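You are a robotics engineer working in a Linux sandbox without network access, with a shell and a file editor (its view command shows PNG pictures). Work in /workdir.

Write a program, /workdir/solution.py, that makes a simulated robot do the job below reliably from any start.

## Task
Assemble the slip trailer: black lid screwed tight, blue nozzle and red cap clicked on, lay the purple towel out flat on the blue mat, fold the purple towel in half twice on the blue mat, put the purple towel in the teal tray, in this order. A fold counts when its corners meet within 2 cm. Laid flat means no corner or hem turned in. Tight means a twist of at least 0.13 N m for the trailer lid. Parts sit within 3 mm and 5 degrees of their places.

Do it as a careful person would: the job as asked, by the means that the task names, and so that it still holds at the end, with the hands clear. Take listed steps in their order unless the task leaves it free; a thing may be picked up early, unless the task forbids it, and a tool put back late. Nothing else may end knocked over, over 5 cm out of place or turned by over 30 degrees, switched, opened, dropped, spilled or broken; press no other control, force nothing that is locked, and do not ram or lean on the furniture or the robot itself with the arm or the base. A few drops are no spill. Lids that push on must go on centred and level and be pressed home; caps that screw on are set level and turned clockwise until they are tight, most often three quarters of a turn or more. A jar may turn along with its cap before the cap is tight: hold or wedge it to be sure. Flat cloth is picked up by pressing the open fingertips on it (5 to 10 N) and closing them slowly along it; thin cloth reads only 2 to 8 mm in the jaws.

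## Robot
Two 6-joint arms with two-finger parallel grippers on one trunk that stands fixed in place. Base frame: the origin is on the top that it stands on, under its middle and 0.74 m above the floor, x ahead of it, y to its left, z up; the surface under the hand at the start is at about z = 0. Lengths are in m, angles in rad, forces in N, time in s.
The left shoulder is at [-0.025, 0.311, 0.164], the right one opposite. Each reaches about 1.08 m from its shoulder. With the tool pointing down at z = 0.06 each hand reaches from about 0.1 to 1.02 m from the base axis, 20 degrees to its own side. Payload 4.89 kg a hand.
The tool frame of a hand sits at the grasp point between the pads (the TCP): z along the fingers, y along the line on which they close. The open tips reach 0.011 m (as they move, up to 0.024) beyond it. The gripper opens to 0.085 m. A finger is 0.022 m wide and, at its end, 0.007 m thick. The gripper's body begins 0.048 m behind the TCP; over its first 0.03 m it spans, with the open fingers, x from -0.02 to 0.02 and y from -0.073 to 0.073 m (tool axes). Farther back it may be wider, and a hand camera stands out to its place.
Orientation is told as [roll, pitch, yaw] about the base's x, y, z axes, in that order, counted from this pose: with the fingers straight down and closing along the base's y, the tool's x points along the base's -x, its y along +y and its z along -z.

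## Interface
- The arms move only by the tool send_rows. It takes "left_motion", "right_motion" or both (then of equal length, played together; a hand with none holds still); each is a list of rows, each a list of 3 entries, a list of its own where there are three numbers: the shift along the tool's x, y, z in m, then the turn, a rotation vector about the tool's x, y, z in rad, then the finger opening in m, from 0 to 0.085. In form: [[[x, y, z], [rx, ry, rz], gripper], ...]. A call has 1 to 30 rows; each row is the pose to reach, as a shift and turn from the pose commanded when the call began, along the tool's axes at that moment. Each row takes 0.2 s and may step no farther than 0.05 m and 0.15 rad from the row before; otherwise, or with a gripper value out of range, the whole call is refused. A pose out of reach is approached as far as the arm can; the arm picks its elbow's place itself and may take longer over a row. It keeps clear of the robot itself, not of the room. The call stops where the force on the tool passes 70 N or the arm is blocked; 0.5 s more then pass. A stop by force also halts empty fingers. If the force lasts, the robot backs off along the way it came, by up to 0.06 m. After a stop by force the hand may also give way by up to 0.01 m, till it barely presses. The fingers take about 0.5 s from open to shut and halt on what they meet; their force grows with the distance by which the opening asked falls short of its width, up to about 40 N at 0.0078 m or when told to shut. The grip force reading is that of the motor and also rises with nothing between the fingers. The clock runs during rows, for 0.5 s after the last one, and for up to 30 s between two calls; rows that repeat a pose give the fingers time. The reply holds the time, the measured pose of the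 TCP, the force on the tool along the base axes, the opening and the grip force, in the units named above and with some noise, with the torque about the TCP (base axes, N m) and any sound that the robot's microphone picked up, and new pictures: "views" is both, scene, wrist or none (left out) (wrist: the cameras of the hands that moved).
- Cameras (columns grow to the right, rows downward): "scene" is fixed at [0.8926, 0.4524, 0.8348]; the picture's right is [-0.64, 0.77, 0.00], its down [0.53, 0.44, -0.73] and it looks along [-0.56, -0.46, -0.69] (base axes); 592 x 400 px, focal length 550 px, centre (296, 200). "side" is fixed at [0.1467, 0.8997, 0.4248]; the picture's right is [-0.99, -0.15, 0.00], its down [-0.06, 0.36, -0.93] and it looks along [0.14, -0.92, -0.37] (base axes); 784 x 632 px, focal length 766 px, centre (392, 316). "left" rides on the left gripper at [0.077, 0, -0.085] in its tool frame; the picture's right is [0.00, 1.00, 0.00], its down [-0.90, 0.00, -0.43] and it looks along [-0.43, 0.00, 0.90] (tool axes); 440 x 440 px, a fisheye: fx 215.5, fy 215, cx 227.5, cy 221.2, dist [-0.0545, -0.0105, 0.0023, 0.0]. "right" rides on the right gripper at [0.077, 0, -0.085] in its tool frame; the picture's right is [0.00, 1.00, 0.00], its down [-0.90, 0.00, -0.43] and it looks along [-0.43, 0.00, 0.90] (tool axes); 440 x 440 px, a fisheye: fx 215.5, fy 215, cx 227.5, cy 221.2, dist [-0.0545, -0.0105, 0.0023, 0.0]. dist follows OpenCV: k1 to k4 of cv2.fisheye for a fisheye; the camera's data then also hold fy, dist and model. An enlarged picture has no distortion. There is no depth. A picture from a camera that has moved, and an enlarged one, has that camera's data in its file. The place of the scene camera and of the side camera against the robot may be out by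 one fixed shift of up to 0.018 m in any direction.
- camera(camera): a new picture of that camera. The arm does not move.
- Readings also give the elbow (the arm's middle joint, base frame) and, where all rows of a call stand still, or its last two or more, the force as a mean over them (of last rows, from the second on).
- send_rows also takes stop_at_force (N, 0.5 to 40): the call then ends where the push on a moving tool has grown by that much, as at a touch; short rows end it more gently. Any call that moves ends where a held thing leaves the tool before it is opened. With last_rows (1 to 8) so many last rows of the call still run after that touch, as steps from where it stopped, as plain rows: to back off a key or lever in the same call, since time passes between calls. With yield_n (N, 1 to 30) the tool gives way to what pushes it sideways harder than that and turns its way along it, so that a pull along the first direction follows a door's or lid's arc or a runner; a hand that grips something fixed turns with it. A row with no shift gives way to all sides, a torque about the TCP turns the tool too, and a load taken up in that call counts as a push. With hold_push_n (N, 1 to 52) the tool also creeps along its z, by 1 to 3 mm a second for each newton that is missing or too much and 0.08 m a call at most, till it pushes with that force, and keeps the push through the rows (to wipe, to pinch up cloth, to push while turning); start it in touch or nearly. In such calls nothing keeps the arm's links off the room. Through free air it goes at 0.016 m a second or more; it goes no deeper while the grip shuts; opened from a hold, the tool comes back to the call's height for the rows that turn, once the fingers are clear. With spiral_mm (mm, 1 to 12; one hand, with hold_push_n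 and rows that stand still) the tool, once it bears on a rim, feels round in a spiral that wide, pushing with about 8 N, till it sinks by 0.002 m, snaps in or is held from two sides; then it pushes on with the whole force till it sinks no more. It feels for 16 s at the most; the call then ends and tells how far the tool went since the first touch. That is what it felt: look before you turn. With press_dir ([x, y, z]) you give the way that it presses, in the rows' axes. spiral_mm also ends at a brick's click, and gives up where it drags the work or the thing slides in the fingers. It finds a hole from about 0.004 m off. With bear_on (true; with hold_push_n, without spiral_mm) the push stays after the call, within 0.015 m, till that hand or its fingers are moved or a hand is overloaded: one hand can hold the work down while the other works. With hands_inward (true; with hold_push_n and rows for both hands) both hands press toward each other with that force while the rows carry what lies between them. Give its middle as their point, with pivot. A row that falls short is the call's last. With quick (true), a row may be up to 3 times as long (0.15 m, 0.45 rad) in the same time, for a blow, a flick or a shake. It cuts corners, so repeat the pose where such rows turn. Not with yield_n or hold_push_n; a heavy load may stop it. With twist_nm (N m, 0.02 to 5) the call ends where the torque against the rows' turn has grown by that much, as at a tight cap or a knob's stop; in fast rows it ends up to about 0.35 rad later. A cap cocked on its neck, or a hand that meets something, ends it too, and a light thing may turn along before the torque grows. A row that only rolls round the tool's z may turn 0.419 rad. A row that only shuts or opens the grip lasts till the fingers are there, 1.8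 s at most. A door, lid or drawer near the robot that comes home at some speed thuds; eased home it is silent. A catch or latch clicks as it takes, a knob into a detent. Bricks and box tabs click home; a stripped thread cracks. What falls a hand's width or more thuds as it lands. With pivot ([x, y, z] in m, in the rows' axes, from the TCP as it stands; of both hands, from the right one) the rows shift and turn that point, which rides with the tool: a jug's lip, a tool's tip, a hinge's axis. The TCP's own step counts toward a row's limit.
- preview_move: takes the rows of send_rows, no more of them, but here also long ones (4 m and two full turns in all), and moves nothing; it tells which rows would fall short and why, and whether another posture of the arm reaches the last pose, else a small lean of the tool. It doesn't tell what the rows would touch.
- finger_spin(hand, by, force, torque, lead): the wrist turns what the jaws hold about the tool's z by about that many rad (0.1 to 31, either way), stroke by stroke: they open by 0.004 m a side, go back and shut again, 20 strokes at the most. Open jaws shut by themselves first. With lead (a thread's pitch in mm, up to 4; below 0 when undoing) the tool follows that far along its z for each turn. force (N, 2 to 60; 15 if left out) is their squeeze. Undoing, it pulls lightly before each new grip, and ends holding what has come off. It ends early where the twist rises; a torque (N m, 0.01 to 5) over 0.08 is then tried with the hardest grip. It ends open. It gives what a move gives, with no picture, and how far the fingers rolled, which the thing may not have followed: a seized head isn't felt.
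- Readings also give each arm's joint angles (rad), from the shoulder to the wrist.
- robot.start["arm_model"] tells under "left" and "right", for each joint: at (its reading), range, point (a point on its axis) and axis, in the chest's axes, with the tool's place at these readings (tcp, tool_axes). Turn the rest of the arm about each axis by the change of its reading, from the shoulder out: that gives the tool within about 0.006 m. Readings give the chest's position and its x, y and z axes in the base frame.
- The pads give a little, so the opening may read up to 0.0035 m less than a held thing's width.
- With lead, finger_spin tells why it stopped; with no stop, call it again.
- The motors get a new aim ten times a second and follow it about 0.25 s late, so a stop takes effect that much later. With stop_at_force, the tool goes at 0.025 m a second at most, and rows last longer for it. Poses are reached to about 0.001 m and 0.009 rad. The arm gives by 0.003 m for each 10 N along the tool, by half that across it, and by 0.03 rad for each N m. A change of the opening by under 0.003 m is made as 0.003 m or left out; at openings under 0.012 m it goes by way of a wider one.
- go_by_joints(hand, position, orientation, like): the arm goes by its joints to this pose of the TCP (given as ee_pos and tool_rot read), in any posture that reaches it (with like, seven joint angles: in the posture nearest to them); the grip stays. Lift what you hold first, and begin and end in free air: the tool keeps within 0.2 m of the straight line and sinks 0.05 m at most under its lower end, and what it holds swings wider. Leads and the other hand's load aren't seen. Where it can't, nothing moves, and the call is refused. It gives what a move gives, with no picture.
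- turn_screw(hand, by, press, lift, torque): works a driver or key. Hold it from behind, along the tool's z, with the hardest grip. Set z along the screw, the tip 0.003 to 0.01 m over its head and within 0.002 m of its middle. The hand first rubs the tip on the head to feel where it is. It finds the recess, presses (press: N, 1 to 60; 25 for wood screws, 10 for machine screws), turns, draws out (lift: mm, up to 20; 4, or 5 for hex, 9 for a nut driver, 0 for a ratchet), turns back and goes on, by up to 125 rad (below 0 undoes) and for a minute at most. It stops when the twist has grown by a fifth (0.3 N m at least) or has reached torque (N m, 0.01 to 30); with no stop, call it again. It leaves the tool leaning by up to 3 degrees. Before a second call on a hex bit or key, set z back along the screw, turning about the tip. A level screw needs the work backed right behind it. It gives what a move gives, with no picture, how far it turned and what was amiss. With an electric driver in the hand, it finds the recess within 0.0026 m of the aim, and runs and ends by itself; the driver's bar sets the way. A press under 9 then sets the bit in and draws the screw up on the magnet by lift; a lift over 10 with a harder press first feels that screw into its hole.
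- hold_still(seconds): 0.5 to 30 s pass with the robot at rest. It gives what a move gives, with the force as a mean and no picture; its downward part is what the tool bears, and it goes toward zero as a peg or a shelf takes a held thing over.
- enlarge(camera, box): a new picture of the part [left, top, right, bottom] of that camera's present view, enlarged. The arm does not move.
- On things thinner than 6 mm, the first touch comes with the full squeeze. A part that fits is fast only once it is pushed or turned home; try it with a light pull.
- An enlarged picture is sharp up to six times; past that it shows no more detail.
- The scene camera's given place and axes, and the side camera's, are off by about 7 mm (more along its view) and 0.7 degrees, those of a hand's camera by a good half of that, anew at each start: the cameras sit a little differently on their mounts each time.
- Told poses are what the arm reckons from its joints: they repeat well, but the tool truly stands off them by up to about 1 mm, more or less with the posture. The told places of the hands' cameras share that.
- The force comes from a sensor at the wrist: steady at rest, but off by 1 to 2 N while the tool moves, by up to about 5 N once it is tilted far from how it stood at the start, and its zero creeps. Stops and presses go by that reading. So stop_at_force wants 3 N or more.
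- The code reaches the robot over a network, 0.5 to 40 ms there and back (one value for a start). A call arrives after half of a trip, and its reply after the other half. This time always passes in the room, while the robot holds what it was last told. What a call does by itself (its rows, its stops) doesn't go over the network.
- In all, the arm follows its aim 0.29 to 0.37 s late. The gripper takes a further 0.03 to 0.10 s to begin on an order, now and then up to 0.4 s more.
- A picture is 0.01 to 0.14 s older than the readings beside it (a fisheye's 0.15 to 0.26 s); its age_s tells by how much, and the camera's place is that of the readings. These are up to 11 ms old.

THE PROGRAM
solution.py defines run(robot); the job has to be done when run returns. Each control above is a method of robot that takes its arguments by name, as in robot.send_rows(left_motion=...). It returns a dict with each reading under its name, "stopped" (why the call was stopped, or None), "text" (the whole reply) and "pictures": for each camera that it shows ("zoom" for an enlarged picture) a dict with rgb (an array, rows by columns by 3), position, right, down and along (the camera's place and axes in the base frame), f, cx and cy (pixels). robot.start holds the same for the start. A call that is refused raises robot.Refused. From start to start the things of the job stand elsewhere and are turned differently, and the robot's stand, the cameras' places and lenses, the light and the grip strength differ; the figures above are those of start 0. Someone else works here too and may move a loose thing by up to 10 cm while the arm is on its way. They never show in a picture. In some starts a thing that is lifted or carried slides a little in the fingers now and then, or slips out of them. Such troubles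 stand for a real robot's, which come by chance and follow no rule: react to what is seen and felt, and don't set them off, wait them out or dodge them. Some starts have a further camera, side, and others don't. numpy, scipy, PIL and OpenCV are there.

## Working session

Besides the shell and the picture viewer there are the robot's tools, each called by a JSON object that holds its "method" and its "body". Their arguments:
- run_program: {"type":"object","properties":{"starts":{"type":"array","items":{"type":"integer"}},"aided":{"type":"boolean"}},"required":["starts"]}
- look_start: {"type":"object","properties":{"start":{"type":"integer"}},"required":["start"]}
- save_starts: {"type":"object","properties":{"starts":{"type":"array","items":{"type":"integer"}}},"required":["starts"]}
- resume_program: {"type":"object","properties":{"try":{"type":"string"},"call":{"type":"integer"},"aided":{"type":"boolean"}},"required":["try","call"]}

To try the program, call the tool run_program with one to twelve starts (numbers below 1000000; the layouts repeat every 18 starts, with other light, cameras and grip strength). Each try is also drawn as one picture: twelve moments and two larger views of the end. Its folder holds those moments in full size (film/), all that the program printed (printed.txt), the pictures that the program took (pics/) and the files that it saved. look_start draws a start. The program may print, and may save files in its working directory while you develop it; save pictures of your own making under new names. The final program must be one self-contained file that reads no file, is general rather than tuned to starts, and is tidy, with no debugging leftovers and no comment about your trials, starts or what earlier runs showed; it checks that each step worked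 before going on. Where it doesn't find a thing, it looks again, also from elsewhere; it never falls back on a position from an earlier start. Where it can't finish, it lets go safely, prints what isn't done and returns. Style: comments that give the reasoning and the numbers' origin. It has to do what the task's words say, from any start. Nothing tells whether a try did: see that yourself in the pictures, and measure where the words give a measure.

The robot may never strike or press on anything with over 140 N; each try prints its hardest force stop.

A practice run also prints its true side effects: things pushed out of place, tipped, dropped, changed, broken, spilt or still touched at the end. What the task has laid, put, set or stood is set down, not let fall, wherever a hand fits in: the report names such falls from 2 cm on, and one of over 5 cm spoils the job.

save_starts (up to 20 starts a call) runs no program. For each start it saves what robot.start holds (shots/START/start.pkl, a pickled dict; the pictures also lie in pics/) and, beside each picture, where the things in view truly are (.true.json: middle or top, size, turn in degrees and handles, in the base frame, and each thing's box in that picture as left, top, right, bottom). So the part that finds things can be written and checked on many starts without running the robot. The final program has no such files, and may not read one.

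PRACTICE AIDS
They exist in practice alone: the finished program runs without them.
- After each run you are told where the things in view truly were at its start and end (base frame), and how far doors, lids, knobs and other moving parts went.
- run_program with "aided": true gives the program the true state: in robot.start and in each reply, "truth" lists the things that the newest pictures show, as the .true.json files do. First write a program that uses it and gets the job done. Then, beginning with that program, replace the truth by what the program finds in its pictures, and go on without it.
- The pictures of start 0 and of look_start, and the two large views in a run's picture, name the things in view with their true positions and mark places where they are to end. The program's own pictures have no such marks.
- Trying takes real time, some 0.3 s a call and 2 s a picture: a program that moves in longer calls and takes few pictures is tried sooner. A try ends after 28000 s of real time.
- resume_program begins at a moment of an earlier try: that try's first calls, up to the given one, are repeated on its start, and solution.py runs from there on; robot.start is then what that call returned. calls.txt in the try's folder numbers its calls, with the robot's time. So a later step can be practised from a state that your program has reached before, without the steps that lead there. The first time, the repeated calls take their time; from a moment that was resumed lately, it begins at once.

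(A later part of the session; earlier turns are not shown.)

```bash
cd /workdir; ls runs/082_start134 runs/082_start134/pics | tail -30; ls runs/082_start141/pics | tail -8; sed -n '/def make_room/,$p' fin/g_trailer.py
```

```text
342_right.json
342_right.png
359_left.json
359_left.png
361_zoom.json
361_zoom.png
363_zoom.json
363_zoom.png
365_zoom.json
365_zoom.png
367_zoom.json
367_zoom.png
392_left.json
392_left.png
396_zoom.json
396_zoom.png
398_zoom.json
398_zoom.png
421_left.json
421_left.png
427_zoom.json
427_zoom.png
431_right.json
431_right.png
443_right.json
443_right.png
453_right.json
453_right.png
457_zoom.json
457_zoom.png
366_right.json
366_right.png
376_right.json
376_right.png
387_right.json
387_right.png
391_zoom.json
391_zoom.png
    def make_room(self):
        """Move the bottle if it is cramped, or where the right hand will pass with the towel."""
        table = self.table

        def suits(place, margin):
            return place[1] < table.towel_origin[1] - TOWEL_ROOM - margin and self.workable(place, margin)

        if BOTTLE in table.parts and not suits(table.parts[BOTTLE].base, 0.004):
            self.shift_bottle(lambda place: suits(place, 0.012))

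    # -- putting the parts on --

    def bring_over(self, shape):
        """Take the part and hold it 10 mm above its place."""
        arms = self.arms
        self.take_upright(shape)
        axis = self.find_bottle()
        if not self.workable(axis):
            raise Trouble("the bottle stands where the hand has no room")
        roll = np.clip(arm_joints(RIGHT, arms.pose(RIGHT))[5], -2.4, 2.4)
        R = upright_at(RIGHT, axis + 0.1 * UP, -STROKE / 2 if shape is LID else roll).R
        hover = Pose(axis + (MEETS[shape] + 0.01) * UP - R @ self.in_hand(), R)
        arms.travel(RIGHT, hover, height=arms.pose(RIGHT).p[2])
        arms.settle(RIGHT, hover, 0.0003)

    def in_hand(self):
        """The held part's open end in the tool frame. The pads centre it along their own line."""
        part, grip = self.held
        return grip.R.T @ (part.base - grip.p) * vec(1, 0, 1)

    def height(self):
        """Of the held part's open end, unless it has slid in the fingers."""
        pose = self.arms.pose(RIGHT)
        return (pose.p + pose.R @ self.in_hand())[2]

    def sink_to(self, height, force):
        return self.arms.touch(RIGHT, self.height() - height, force, step=0.002 if force < 10 else 0.001)

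    def feel_round(self):
        """Let a part that bears on a rim find its way in; tell how far it sank."""
        before = self.height()
        self.arms.send({RIGHT: [(self.arms.pose(RIGHT), 0)] * 2}, hold_push_n=8, spiral_mm=5)
        self.unload()
        return before - self.height()

    def roll_to(self, angle, **options):
        return self.arms.roll(RIGHT, angle - arm_joints(RIGHT, self.arms.pose(RIGHT))[5], **options)

    def start_lid(self):
        """Set the lid on the neck. Where it goes straight on, give it the first stroke too."""
        self.bring_over(LID)
        if not self.sink_to(ON_THREAD - 0.006, 4):
            raise Trouble("the lid did not meet the bottle's neck")
        say('LID touch', self.height())
        if self.height() > (MEETS[LID] + ON_THREAD) / 2 and self.feel_round() > 0.005:
            # It is on the neck, but may sit off the tool's axis. Turning would drag the bottle.
            self.lid_on = True
            self.let_go()
            return self.withdraw()
        before = self.height()
        stopped = self.roll_to(STROKE / 2, step=0.25, hold_push_n=LID_PUSH, twist_nm=TIGHT)
        say('LID sank', before - self.height(), stopped)
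        # On the thread a stroke draws it down by 2.7 mm; on the rim, or cocked, it stays up.
        if stopped or before - self.height() < 0.0014:
            self.roll_to(-STROKE / 2, step=0.25, hold_push_n=5)
            self.unload()
            raise Trouble("the lid did not take the thread")
        self.lid_on = True

    def new_grip(self, roll):
        """Open, turn the wrist to this angle, and take hold of the lid again."""
        held = self.held
        self.let_go()
        self.roll_to(roll)
        self.close(LID, self.arms.opening[RIGHT] - 0.006)
        self.held = held

    def bottle_grips(self, lid_grip):
        """Poses in which the left hand can hold the bottle's body, each with the angle of the right
        wrist at which the two hands stand side by side, their cameras out of the way."""
        table, axis, options = self.table, flat(lid_grip), []
        obstacles = table.obstacles(BOTTLE)
        for aside in np.arange(-1.4, 1.41, 0.1):
            side = heading(SHOULDER * MIRROR[LEFT] - axis) + aside
            R = leaning(toward(side), HOLD_LEAN) @ down(side + math.pi)
            grip = backed(Pose(axis + 0.04 * UP, R), 0.008)
            room = min(table.room(backed(grip, by), OPEN, obstacles, LEFT) for by in (0, 0.05, 0.12))
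            roll = arm_joints(RIGHT, Pose(lid_grip, down(side)))[5]
            if room > 0.003 and abs(roll) + HELD_STROKE / 2 < ROLL_RANGE:
                options.append((abs(aside) - 50 * min(room, 0.02), (grip, roll)))
        return best_first(options)

    def tighten(self):
        """On the table the bottle turns along from about 0.05 N m on, so the left hand holds it."""
        arms = self.arms
        options = self.bottle_grips(arms.pose(RIGHT).p)
        for grip, roll in options[:6]:
            self.new_grip(roll - HELD_STROKE / 2)
            if arms.reaches(LEFT, backed(grip, 0.12)):
                break
        else:
            raise Trouble("the left hand cannot get at the bottle")
        arms.travel(LEFT, backed(grip, 0.12), OPEN)
        try:
            arms.move({LEFT: grip}, seconds=2.0)
            arms.settle(LEFT, grip, 0.001)
            arms.grip([LEFT], 0.07, 0.062, 0.056, 0.052, 0.048, 0.045, 0.045)
            if arms.gap(LEFT) < 0.048:
                raise Trouble("the left hand missed the bottle")
            for _ in range(12):  # enough for the whole thread, had the bottle turned along
                stopped = self.roll_to(roll + HELD_STROKE / 2, step=0.05, twist_nm=TIGHT)
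                say('LID twist', arms.reply["right_torque"], arms.reply["left_torque"], stopped)
                if stopped and "torque" in stopped:
                    return self.let_go()
                self.new_grip(roll - HELD_STROKE / 2)
            raise Trouble("the lid did not come tight")
        finally:
            arms.grip([LEFT], 0.056, 0.07, OPEN, OPEN)
            arms.move({LEFT: backed(arms.pose(LEFT), 0.12)}, seconds=1.5)
            arms.travel(LEFT, PARKED[LEFT])

    def screw_lid(self):
        if not self.lid_on:
            self.start_lid()
        self.table.trailer_top = ON_THREAD + LID.length
        if not self.held:
            lid = LID.standing(*self.find_bottle()[:2], ON_THREAD)
            self.pick(lid, [upright_at(RIGHT, upright_grip(lid, 0).p, -STROKE / 2)])
            self.roll_to(STROKE / 2, step=0.25, hold_push_n=LID_PUSH, twist_nm=TIGHT)
        self.new_grip(-STROKE / 2)
        self.roll_to(STROKE / 2, step=0.25, hold_push_n=LID_PUSH, twist_nm=TIGHT)
        say('LID down', self.height())
        self.tighten()

    def sits(self, shape, axis):
        """Whether the right camera, as it stands, shows the part on the trailer."""
        part = shape.standing(*axis[:2], HOME[shape])
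        view = self.eyes.close(RIGHT, part.centre, 0.035)
        rings = part.rings()[:2]
        inside = (rings + rings.mean(axis=(0, 1))) / 2
        share = sample(shape.colour(view, self.table.mat), view.project(inside)).mean()
        say('sits', shape.name, share)
        return share > 0.4

    def push_on(self, shape):
        """Push the held part on. It snaps home at about 12 N."""
        arms = self.arms
        snaps = arms.snaps
        for _ in range(3):
            if not self.sink_to(HOME[shape] - 0.004, 4):
                raise Trouble(f"the {shape.name} did not meet the trailer")
            say('PRESS touch', self.height())
            self.sink_to(HOME[shape] - 0.004 - SNAP_PUSH * COMPLIANCE, SNAP_PUSH)
            say('PRESS end', self.height(), arms.snaps - snaps)
            if arms.snaps > snaps or self.height() < MEETS[shape] - 0.006:
                break
            self.feel_round()
        else:
            raise Trouble(f"the {shape.name} does not find its seat")
        self.let_go()
        return arms.snaps > snaps

    def press_on(self, shape, axis):
        """A weak grip lets the part slide before it snaps; a fingertip on its top cannot slide."""
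        arms = self.arms
        snaps = arms.snaps
        top = upright_at(RIGHT, axis + (HOME[shape] + shape.length + fingertip(0)) * UP, 0.0)
        hover = self.table.go([Pose(top.p + 0.025 * UP + 0.0035 * top.R[:, 1], top.R)], 0.0)
        arms.settle(RIGHT, hover)
        arms.touch(RIGHT, 0.028, step=0.002)
        arms.touch(RIGHT, 0.02, force=30, step=0.001)
        self.unload()
        return arms.snaps > snaps

    def click_on(self, shape):
        """Tell whether it was heard to snap."""
        if self.tried is shape:
            axis = self.find_bottle()
            if self.sits(shape, axis):
                return self.press_on(shape, axis)
        self.bring_over(shape)
        self.tried = shape
        return self.push_on(shape)

    def add(self, shape):
        table = self.table
        self.make_room()
        if shape is LID:
            self.screw_lid()
        elif not self.click_on(shape):
            raise Trouble(f"the {shape.name} did not click")
        # Pressing pushes the bottle a few millimetres along; it now stands under the hand.
        axis = flat(self.arms.pose(RIGHT).p)
        table.parts[BOTTLE], table.trailer_top = BOTTLE.standing(*axis[:2]), HOME[shape] + shape.length
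        self.withdraw()
        if shape is not LID and not self.sits(shape, axis):
            raise Trouble(f"the {shape.name} did not stay on")
```

View /workdir/runs/082_start134/film.png

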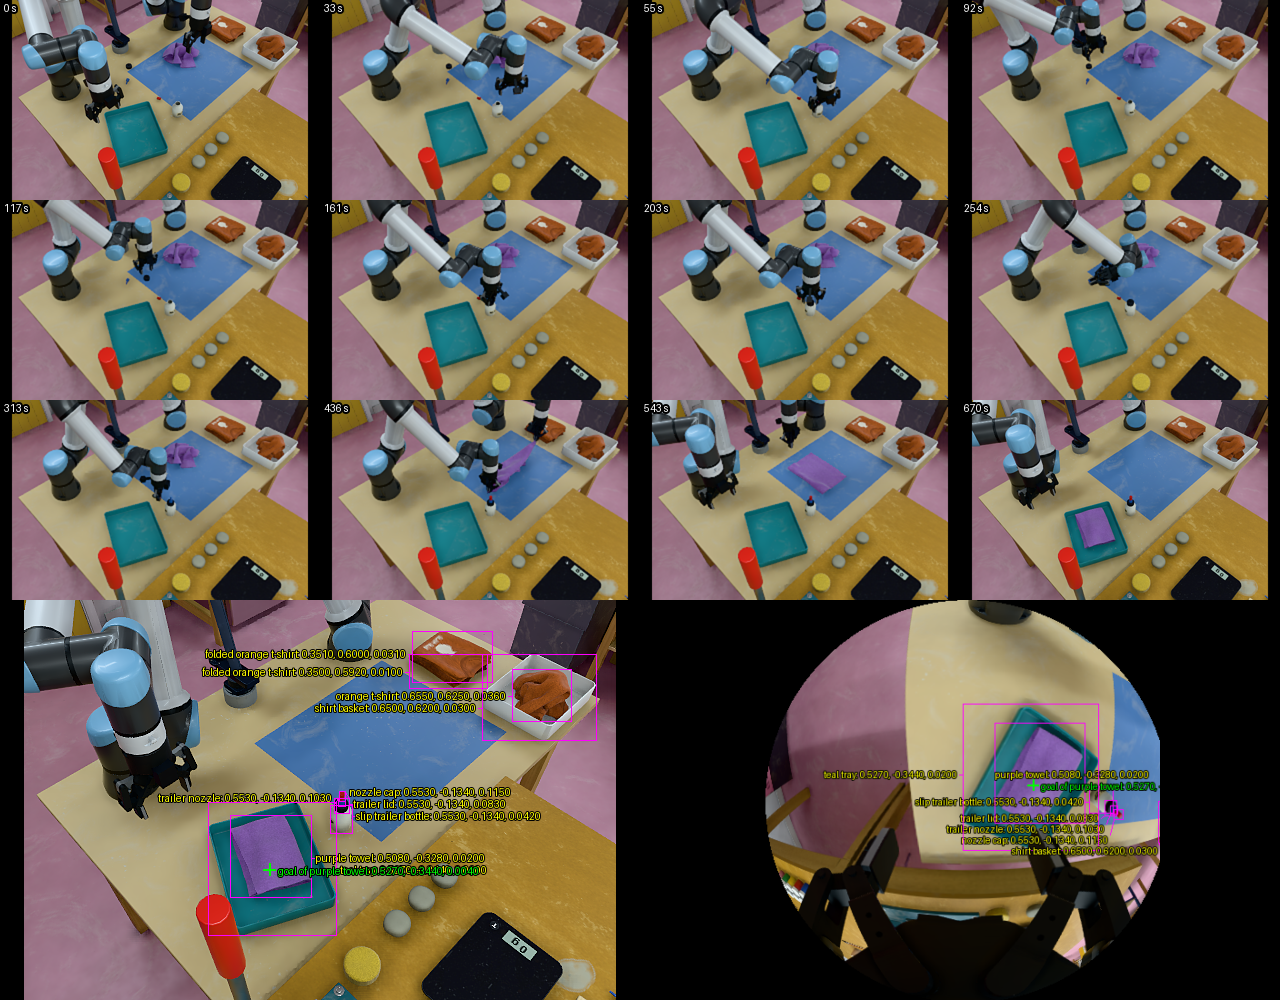

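```bash
cd /workdir && python3 -c "
from PIL import Image
import glob
ims=[]
for s,names in ((134,['421_left','427_zoom','453_right','457_zoom']),(141,None)):
    fs=sorted(glob.glob(f'runs/082_start{s}/pics/*.png'))
    fs=[fs[-6],fs[-5],fs[-2],fs[-1]]
    print(fs)
    ims+=[Image.open(f).convert('RGB').resize((400,400)) for f in fs]
M=Image.new('RGB',(1600,800))
for i,im in enumerate(ims): M.paste(im,(400*(i%4),400*(i//4)))
M.save('v/m.png')"; sed -n '/def workable/,/def make_room/p' fin/g_trailer.py
```

```text
['runs/082_start134/pics/421_left.png', 'runs/082_start134/pics/427_zoom.png', 'runs/082_start134/pics/453_right.png', 'runs/082_start134/pics/457_zoom.png']
['runs/082_start141/pics/356_left.png', 'runs/082_start141/pics/361_zoom.png', 'runs/082_start141/pics/387_right.png', 'runs/082_start141/pics/391_zoom.png']
    def workable(self, point, margin=0.004):
        """Whether the upright hand can turn all round over a bottle at this point."""
        obstacles = self.table.obstacles(BOTTLE)
        return all(self.table.room(upright_at(RIGHT, point + 0.093 * UP, roll), 0.05, obstacles) > margin
                   for roll in np.linspace(-STROKE / 2, STROKE / 2, 20))

    def shift_bottle(self, suits):
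        """Move the bottle to the nearest place that suits. It skims the table, so that it would
        stay on its foot if it slipped."""
        table, arms = self.table, self.arms
        start = self.find_bottle()
        self.pick_anyhow(table.parts[BOTTLE])
        grip, obstacles = arms.pose(RIGHT), table.obstacles()
        for distance, yaw in itertools.product(np.arange(0.0, 0.3, 0.01), YAWS):
            way = np.linspace(0, distance, 8)[:, None] * toward(yaw)
            beside = norm((start + way)[:, None, :2] - obstacles[:, :2]) - obstacles[:, 2] - BOTTLE.radius
            if (beside.min() > min(0.008, beside[0].min() - 1e-6) and suits(start + way[-1])
                    and all(table.room(Pose(grip.p + step, grip.R), 0.05, obstacles) > 0 for step in way)):
                table.parts[BOTTLE] = BOTTLE.standing(*(start + way[-1])[:2])
                arms.shift([RIGHT], 0.006 * UP)
                arms.shift([RIGHT], way[-1], seconds=1 + 10 * distance)
                arms.touch(RIGHT, 0.012, step=0.002)
                self.let_go()
                return self.withdraw()
        raise Trouble("there is no free place for the bottle")

    def make_room(self):
```

View /workdir/v/m.png

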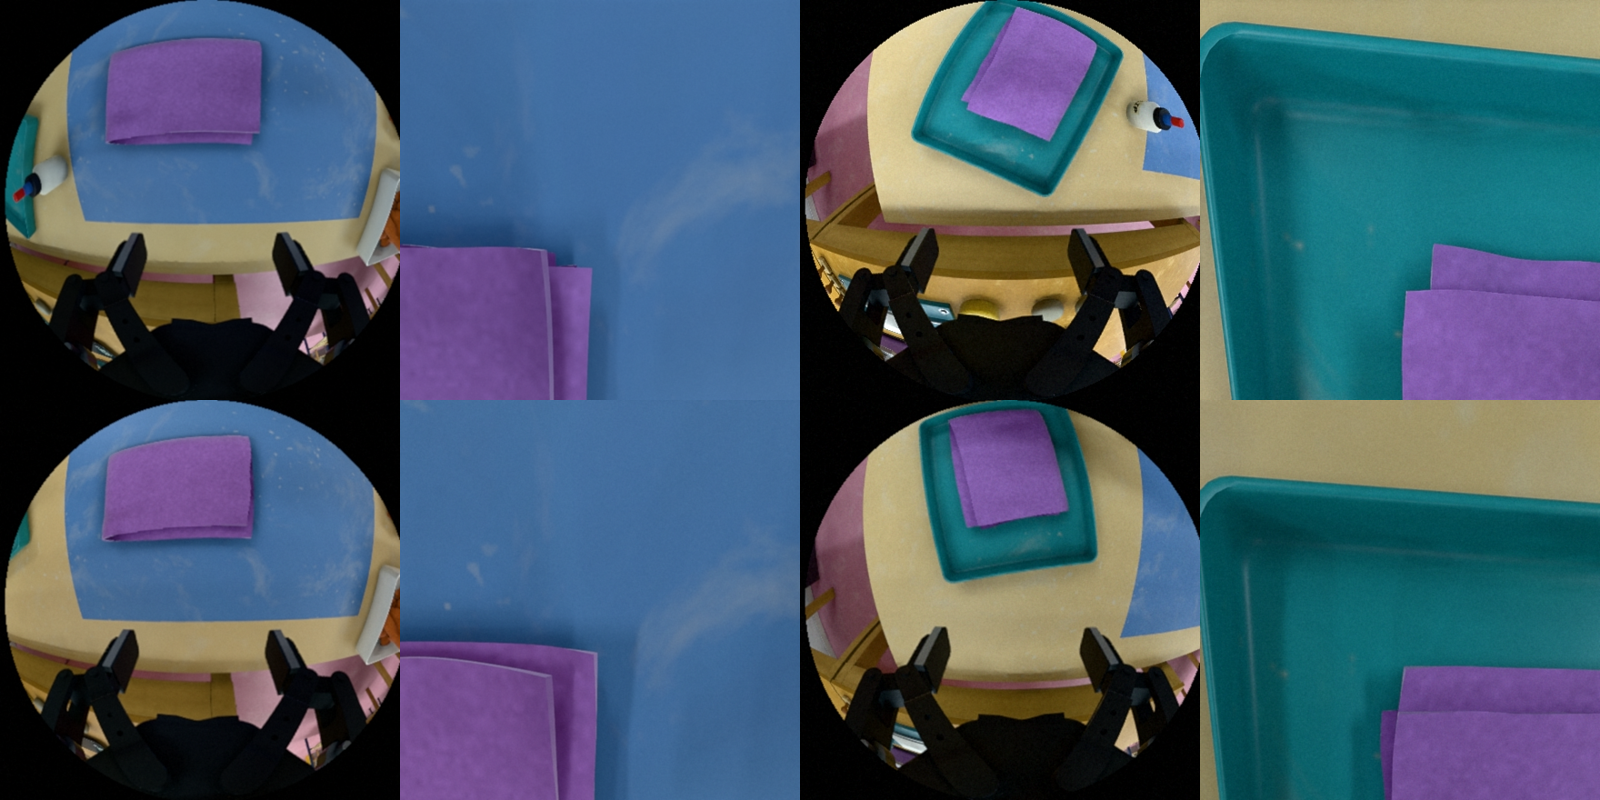

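```bash
cd /workdir && cat fin/a_geometry.py fin/b_arms.py
```

```text
import contextlib
import functools
import itertools
import math
import re
from collections import namedtuple

import cv2
import numpy as np
from scipy.optimize import least_squares
from scipy.spatial.transform import Rotation


class Trouble(Exception):
    """A step cannot be finished; the text says why."""


class OutOfReach(Trouble):
    """No way was found to a pose, and nothing has moved."""


class DeadEnd(Exception):
    """Any further move would do harm."""


# ---------------------------------------------------------------------------------------------
# Geometry
# ---------------------------------------------------------------------------------------------

X, Y, UP = np.eye(3)
FINGERS_DOWN = np.diag([-1.0, 1.0, -1.0])  # the tool's axes at roll = pitch = yaw = 0
Pose = namedtuple("Pose", "p R")  # place of the TCP; the tool's axes as columns


def vec(*numbers):
    return np.array(numbers, float)


def norm(v):
    return np.linalg.norm(v, axis=-1)


def unit(v):
    return v / norm(v)[..., None]


def flat(v):
    return v * vec(1, 1, 0)


def left_of(v):
    return np.cross(UP, v)


def heading(v):
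    return math.atan2(v[1], v[0])


def toward(angle):
    return vec(math.cos(angle), math.sin(angle), 0)


def turn(rotation_vector):
    return Rotation.from_rotvec(rotation_vector).as_matrix()


def turn_between(first, second):
    """The rotation vector, in the first frame's axes, that leads to the second frame."""
    return Rotation.from_matrix(first.T @ second).as_rotvec()


def down(yaw=0.0):
    """Fingers straight down. The hand's camera then stands on the side opposite to `yaw`."""
    return turn(yaw * UP) @ FINGERS_DOWN


def leaning(direction, angle):
    """The rotation that leans the wrist toward `direction`, about the fingertips."""
    return turn(left_of(direction) * angle)


def smooth(s):
    s = min(1.0, max(0.0, s))
    return s * s * (3 - 2 * s)


class Rectangle(namedtuple("Rectangle", "x y yaw length width")):
    """A level rectangle whose length runs along `yaw`."""

    @property
    def centre(self):
        return vec(self.x, self.y, 0)

    def corner(self, along, across):
        axis = toward(self.yaw)
        return self.centre + (along * self.length * axis + across * self.width * left_of(axis)) / 2

    def outside(self, points):
        """Distance of the points from the outline, below zero inside."""
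        axis = toward(self.yaw)
        offset = points - self.centre
        over = np.stack([abs(offset @ axis) - self.length / 2,
                         abs(offset @ left_of(axis)) - self.width / 2], -1)
        return norm(np.maximum(over, 0)) + np.minimum(over.max(-1), 0)

    @classmethod
    def around(cls, points):
        (x, y), (a, b), degrees = cv2.minAreaRect(points[:, :2].astype(np.float32))
        yaw = math.radians(degrees) + (0 if a >= b else math.pi / 2)
        return cls(x, y, (yaw + math.pi / 2) % math.pi - math.pi / 2, max(a, b), min(a, b))


# ---------------------------------------------------------------------------------------------
# The arms
# ---------------------------------------------------------------------------------------------

LEFT, RIGHT = HANDS = ("left", "right")
OPEN = 0.085
ROW_TIME, ROW_SHIFT, ROW_TURN, CALL_ROWS = 0.2, 0.049, 0.148, 30  # just inside send_rows' limits
TRAVEL_HEIGHT = 0.2  # of the TCP: the fingertips clear the assembled trailer by 0.04 m

# Link lengths, read off robot.start["arm_model"]. The left arm is the right one's mirror image.
SHOULDER = vec(0.06, -0.42, 0.164)
UPPER_ARM, FOREARM, WRIST_SIDE, WRIST_LINK, HAND_LENGTH = 0.425, 0.392, 0.134, 0.1, 0.2423
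MIRROR = {RIGHT: vec(1, 1, 1), LEFT: vec(1, -1, 1)}
ROLL_RANGE = 3.0  # the last joint ends at 3.05 rad either way


def fingertip(gap):
    """How far the tips reach beyond the TCP: the fingers swing on links 0.0575 m long."""
    return math.sqrt(0.0575**2 - (gap / 2 - 0.0055) ** 2) - 0.033


def arm_joints(hand, pose):
    """The six joint angles for a pose, elbow up, or None if it is out of reach."""
    x, z = pose.R[:, 0] * MIRROR[hand], pose.R[:, 2] * MIRROR[hand]
    wrist = pose.p * MIRROR[hand] - HAND_LENGTH * z - SHOULDER
    radius = norm(flat(wrist))
    if radius <= WRIST_SIDE:
        return None
    base = heading(wrist) - math.asin(WRIST_SIDE / radius)
    ahead, side = toward(base), left_of(toward(base))
    link = unit(np.cross(z, side))
    end = wrist - WRIST_LINK * link
    out, up = end @ ahead, end[2]
    bend = (out**2 + up**2 - UPPER_ARM**2 - FOREARM**2) / (2 * UPPER_ARM * FOREARM)
    if abs(bend) > 1:
        return None
    elbow = math.acos(bend)
    lift = math.atan2(out, up) - math.atan2(FOREARM * math.sin(elbow), UPPER_ARM + FOREARM * bend)
    return vec(base, lift, elbow, math.atan2(link[2], link @ ahead), math.acos(z @ side),
               math.atan2(-x @ np.cross(z, link), -x @ link))


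def arm_shape(hand, joints):
    """The tool's pose for these joint angles, and the middles of the three wrist joints."""
    base, lift, elbow, pitch, swing, roll = joints
    ahead, side = toward(base), left_of(toward(base))
    end = SHOULDER + sum(length * (math.sin(angle) * ahead + math.cos(angle) * UP)
                         for length, angle in ((UPPER_ARM, lift), (FOREARM, lift + elbow)))
    link = math.cos(pitch) * ahead + math.sin(pitch) * UP
    z = math.sin(swing) * np.cross(side, link) + math.cos(swing) * side
    x = -math.cos(roll) * link - math.sin(roll) * np.cross(z, link)
    wrists = end + np.cumsum([0 * side, WRIST_SIDE * side, WRIST_LINK * link], axis=0)
    x, z, wrists = x * MIRROR[hand], z * MIRROR[hand], wrists * MIRROR[hand]
    return Pose(wrists[2] + HAND_LENGTH * z, np.column_stack([x, np.cross(z, x), z])), wrists


def upright_at(hand, point, roll):
    """The pose at this point with the fingers down and the last joint at `roll`."""
    joints = arm_joints(hand, Pose(point, down()))
    return Pose(point, down(0.0 if joints is None else MIRROR[hand][1] * (joints[5] - roll)))


def reachable_yaw(hand, point, yaw):
    """This yaw for a hand that points down, or the nearest that the last joint allows."""
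    joints = arm_joints(hand, Pose(point, down(yaw)))
    return yaw if joints is None else yaw + MIRROR[hand][1] * (joints[5] - np.clip(joints[5], -2.9, 2.9))


def between(first, second):
    """The straight way from one pose to another, as a function of s from 0 to 1."""
    spin = turn_between(first.R, second.R)
    return lambda s: Pose(first.p + s * (second.p - first.p), first.R @ turn(s * spin))


def round_the_base(hand, first, second):
    """A way that keeps its distance from the arm's base and the wrist joints within range."""
    joints = [arm_joints(hand, pose) for pose in (first, second)]
    if joints[0] is None or joints[1] is None:
        return between(first, second)
    base = flat(SHOULDER * MIRROR[hand])
    polar = [vec(heading(p - base), norm(flat(p - base)), p[2]) for p in (first.p, second.p)]

    def way(s):
        angle, radius, height = polar[0] + s * (polar[1] - polar[0])
        pose, _ = arm_shape(hand, joints[0] + s * (joints[1] - joints[0]))
        return Pose(base + radius * toward(angle) + height * UP, pose.R)

    return way


def raised(pose, by):
    return Pose(pose.p + by * UP, pose.R)


def backed(pose, by):
    return Pose(pose.p - by * pose.R[:, 2], pose.R)


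def at_least(pose, height):
    return raised(pose, max(0.0, height - pose.p[2]))


class Arms:
    """Moves in the base frame, turned into rows; holds the newest readings."""

    def __init__(self, robot):
        self.robot = robot
        self.reply = robot.start
        self.snaps = 0  # how many the microphone has picked up
        self.opening = {hand: 0.0 if self.reply[hand + "_finger_force"] > 10
                        else min(OPEN, self.gap(hand)) for hand in HANDS}

    def pose(self, hand):
        axes = Rotation.from_euler("xyz", self.reply[hand + "_tool_rot"]).as_matrix()
        return Pose(vec(*self.reply[hand + "_ee_pos"]), axes @ FINGERS_DOWN)

    def gap(self, hand):
        return self.reply[hand + "_finger_gap"]

    def load(self, hand):
        """The force with which the hand presses down."""
        return self.reply[hand + "_contact_force"][2]

    def note(self, reply):
        self.reply = reply
        self.snaps += bool(re.search("heard:.*(snap|click)", reply["text"]))
        return reply["stopped"]

    def wait(self, seconds=0.5):
        self.note(self.robot.hold_still(seconds=seconds))

    def rows(self, hand, track):
        now = self.pose(hand)
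        turns = np.array([turn_between(now.R, pose.R) for pose, _ in track])
        for before, spin in zip(turns, turns[1:]):
            if norm(spin - before) > math.pi:  # past half a turn: keep going the same way round
                spin *= 1 - 2 * math.pi / norm(spin)
        # The wrist sticks up to 0.009 rad off its aim. Correcting that only shifts the tool.
        turns *= norm(turns).max() > 0.013
        return [[(now.R.T @ (pose.p - now.p)).tolist(), spin.tolist(), float(gap)]
                for (pose, gap), spin in zip(track, turns)]

    def send(self, tracks, **options):
        """One call. `tracks` holds a (pose, opening) for each row of each hand."""
        motions = {hand + "_motion": self.rows(hand, track) for hand, track in tracks.items()}
        self.opening.update({hand: track[-1][1] for hand, track in tracks.items()})
        return self.note(self.robot.send_rows(**motions, **options))

    def roll(self, hand, angle, step=0.4, **options):
        """Turn about the tool's own axis: clockwise, seen from above, with the fingers down."""
        count = math.ceil(abs(angle) / step)
        rows = [[[0, 0, 0], [0, 0, angle * (k + 1) / count], float(self.opening[hand])]
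                for k in range(count)]
        return self.note(self.robot.send_rows(**{hand + "_motion": rows}, **options))

    def follow(self, ways, gap=None, seconds=0.0, eased=True):
        """Play the hands' ways together through free air, in as few rows as the limits allow."""
        count = max(1, round(seconds / ROW_TIME))
        while True:
            times = np.linspace(0, 1, count + 1)
            times = (1 - np.cos(math.pi * times)) / 2 if eased else times
            poses = {hand: [way(s) for s in times] for hand, way in ways.items()}
            worst = max(max(norm(b.p - a.p) / ROW_SHIFT, norm(turn_between(a.R, b.R)) / ROW_TURN)
                        for track in poses.values() for a, b in zip(track, track[1:]))
            if worst <= 0.97:
                break
            count = max(count + 1, math.ceil(count * worst))
        for rows in np.array_split(np.arange(1, count + 1), math.ceil(count / CALL_ROWS)):
            tracks = {hand: [(poses[hand][k], self.opening[hand] if gap is None else gap)
                             for k in rows] for hand in ways}
            stopped = self.send(tracks)
            # A pose out of reach stops nothing, so the place reached is checked as well.
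            short = max(norm(self.pose(hand).p - tracks[hand][-1][0].p) for hand in ways)
            if stopped or short > 0.02:
                raise Trouble(f"a move ended early ({stopped or 'out of reach'})")

    def move(self, goals, gap=None, seconds=0.0):
        self.follow({hand: between(self.pose(hand), goal) for hand, goal in goals.items()},
                    gap, seconds)

    def shift(self, hands, offset, gap=None, seconds=0.0):
        self.move({hand: Pose(self.pose(hand).p + offset, self.pose(hand).R) for hand in hands},
                  gap, seconds)

    def settle(self, hand, goal, tolerance=0.0005):
        """Long moves end a millimetre or two off; short ones take that out."""
        for _ in range(3):
            if norm(self.pose(hand).p - goal.p) < tolerance:
                return
            self.move({hand: goal}, seconds=0.4)

    def travel(self, hand, goal, gap=None, height=TRAVEL_HEIGHT):
        """Straight up to `height`, round to above the goal, and straight down to it."""
        start = self.pose(hand)
        if start.p[2] < height - 0.005:
            self.move({hand: at_least(start, height)})
        self.follow({hand: round_the_base(hand, self.pose(hand), at_least(goal, height))}, gap)
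        if goal.p[2] < height:
            self.move({hand: goal})

    def grip(self, hands, *gaps):
        """Take the fingers through these openings, a row each, where the hands stand."""
        self.send({hand: [(self.pose(hand), gap) for gap in gaps] for hand in hands})

    def touch(self, hand, depth, force=3.0, step=0.004):
        """Sink by `depth` at the most; tell whether the hand met something on the way."""
        start = self.pose(hand)
        count = min(CALL_ROWS, math.ceil(depth / step))
        track = [(raised(start, -depth * (k + 1) / count), self.opening[hand])
                 for k in range(count)]
        return bool(self.send({hand: track}, stop_at_force=force))

    def reaches(self, hand, goal, height=TRAVEL_HEIGHT, deeper=0.0):
        """Whether the robot finds travel()'s way, and a bit deeper, clear of its own body."""
        way = round_the_base(hand, at_least(self.pose(hand), height), at_least(goal, height))
        poses = [*map(way, np.linspace(0, 1, 9)), raised(goal, -deeper)]
        track = [(pose, self.opening[hand]) for pose in poses]
        try:
            reply = self.robot.preview_move(**{hand + "_motion": self.rows(hand, track)})
        except self.robot.Refused:
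            return False
        return "fall short" not in reply["text"]
```

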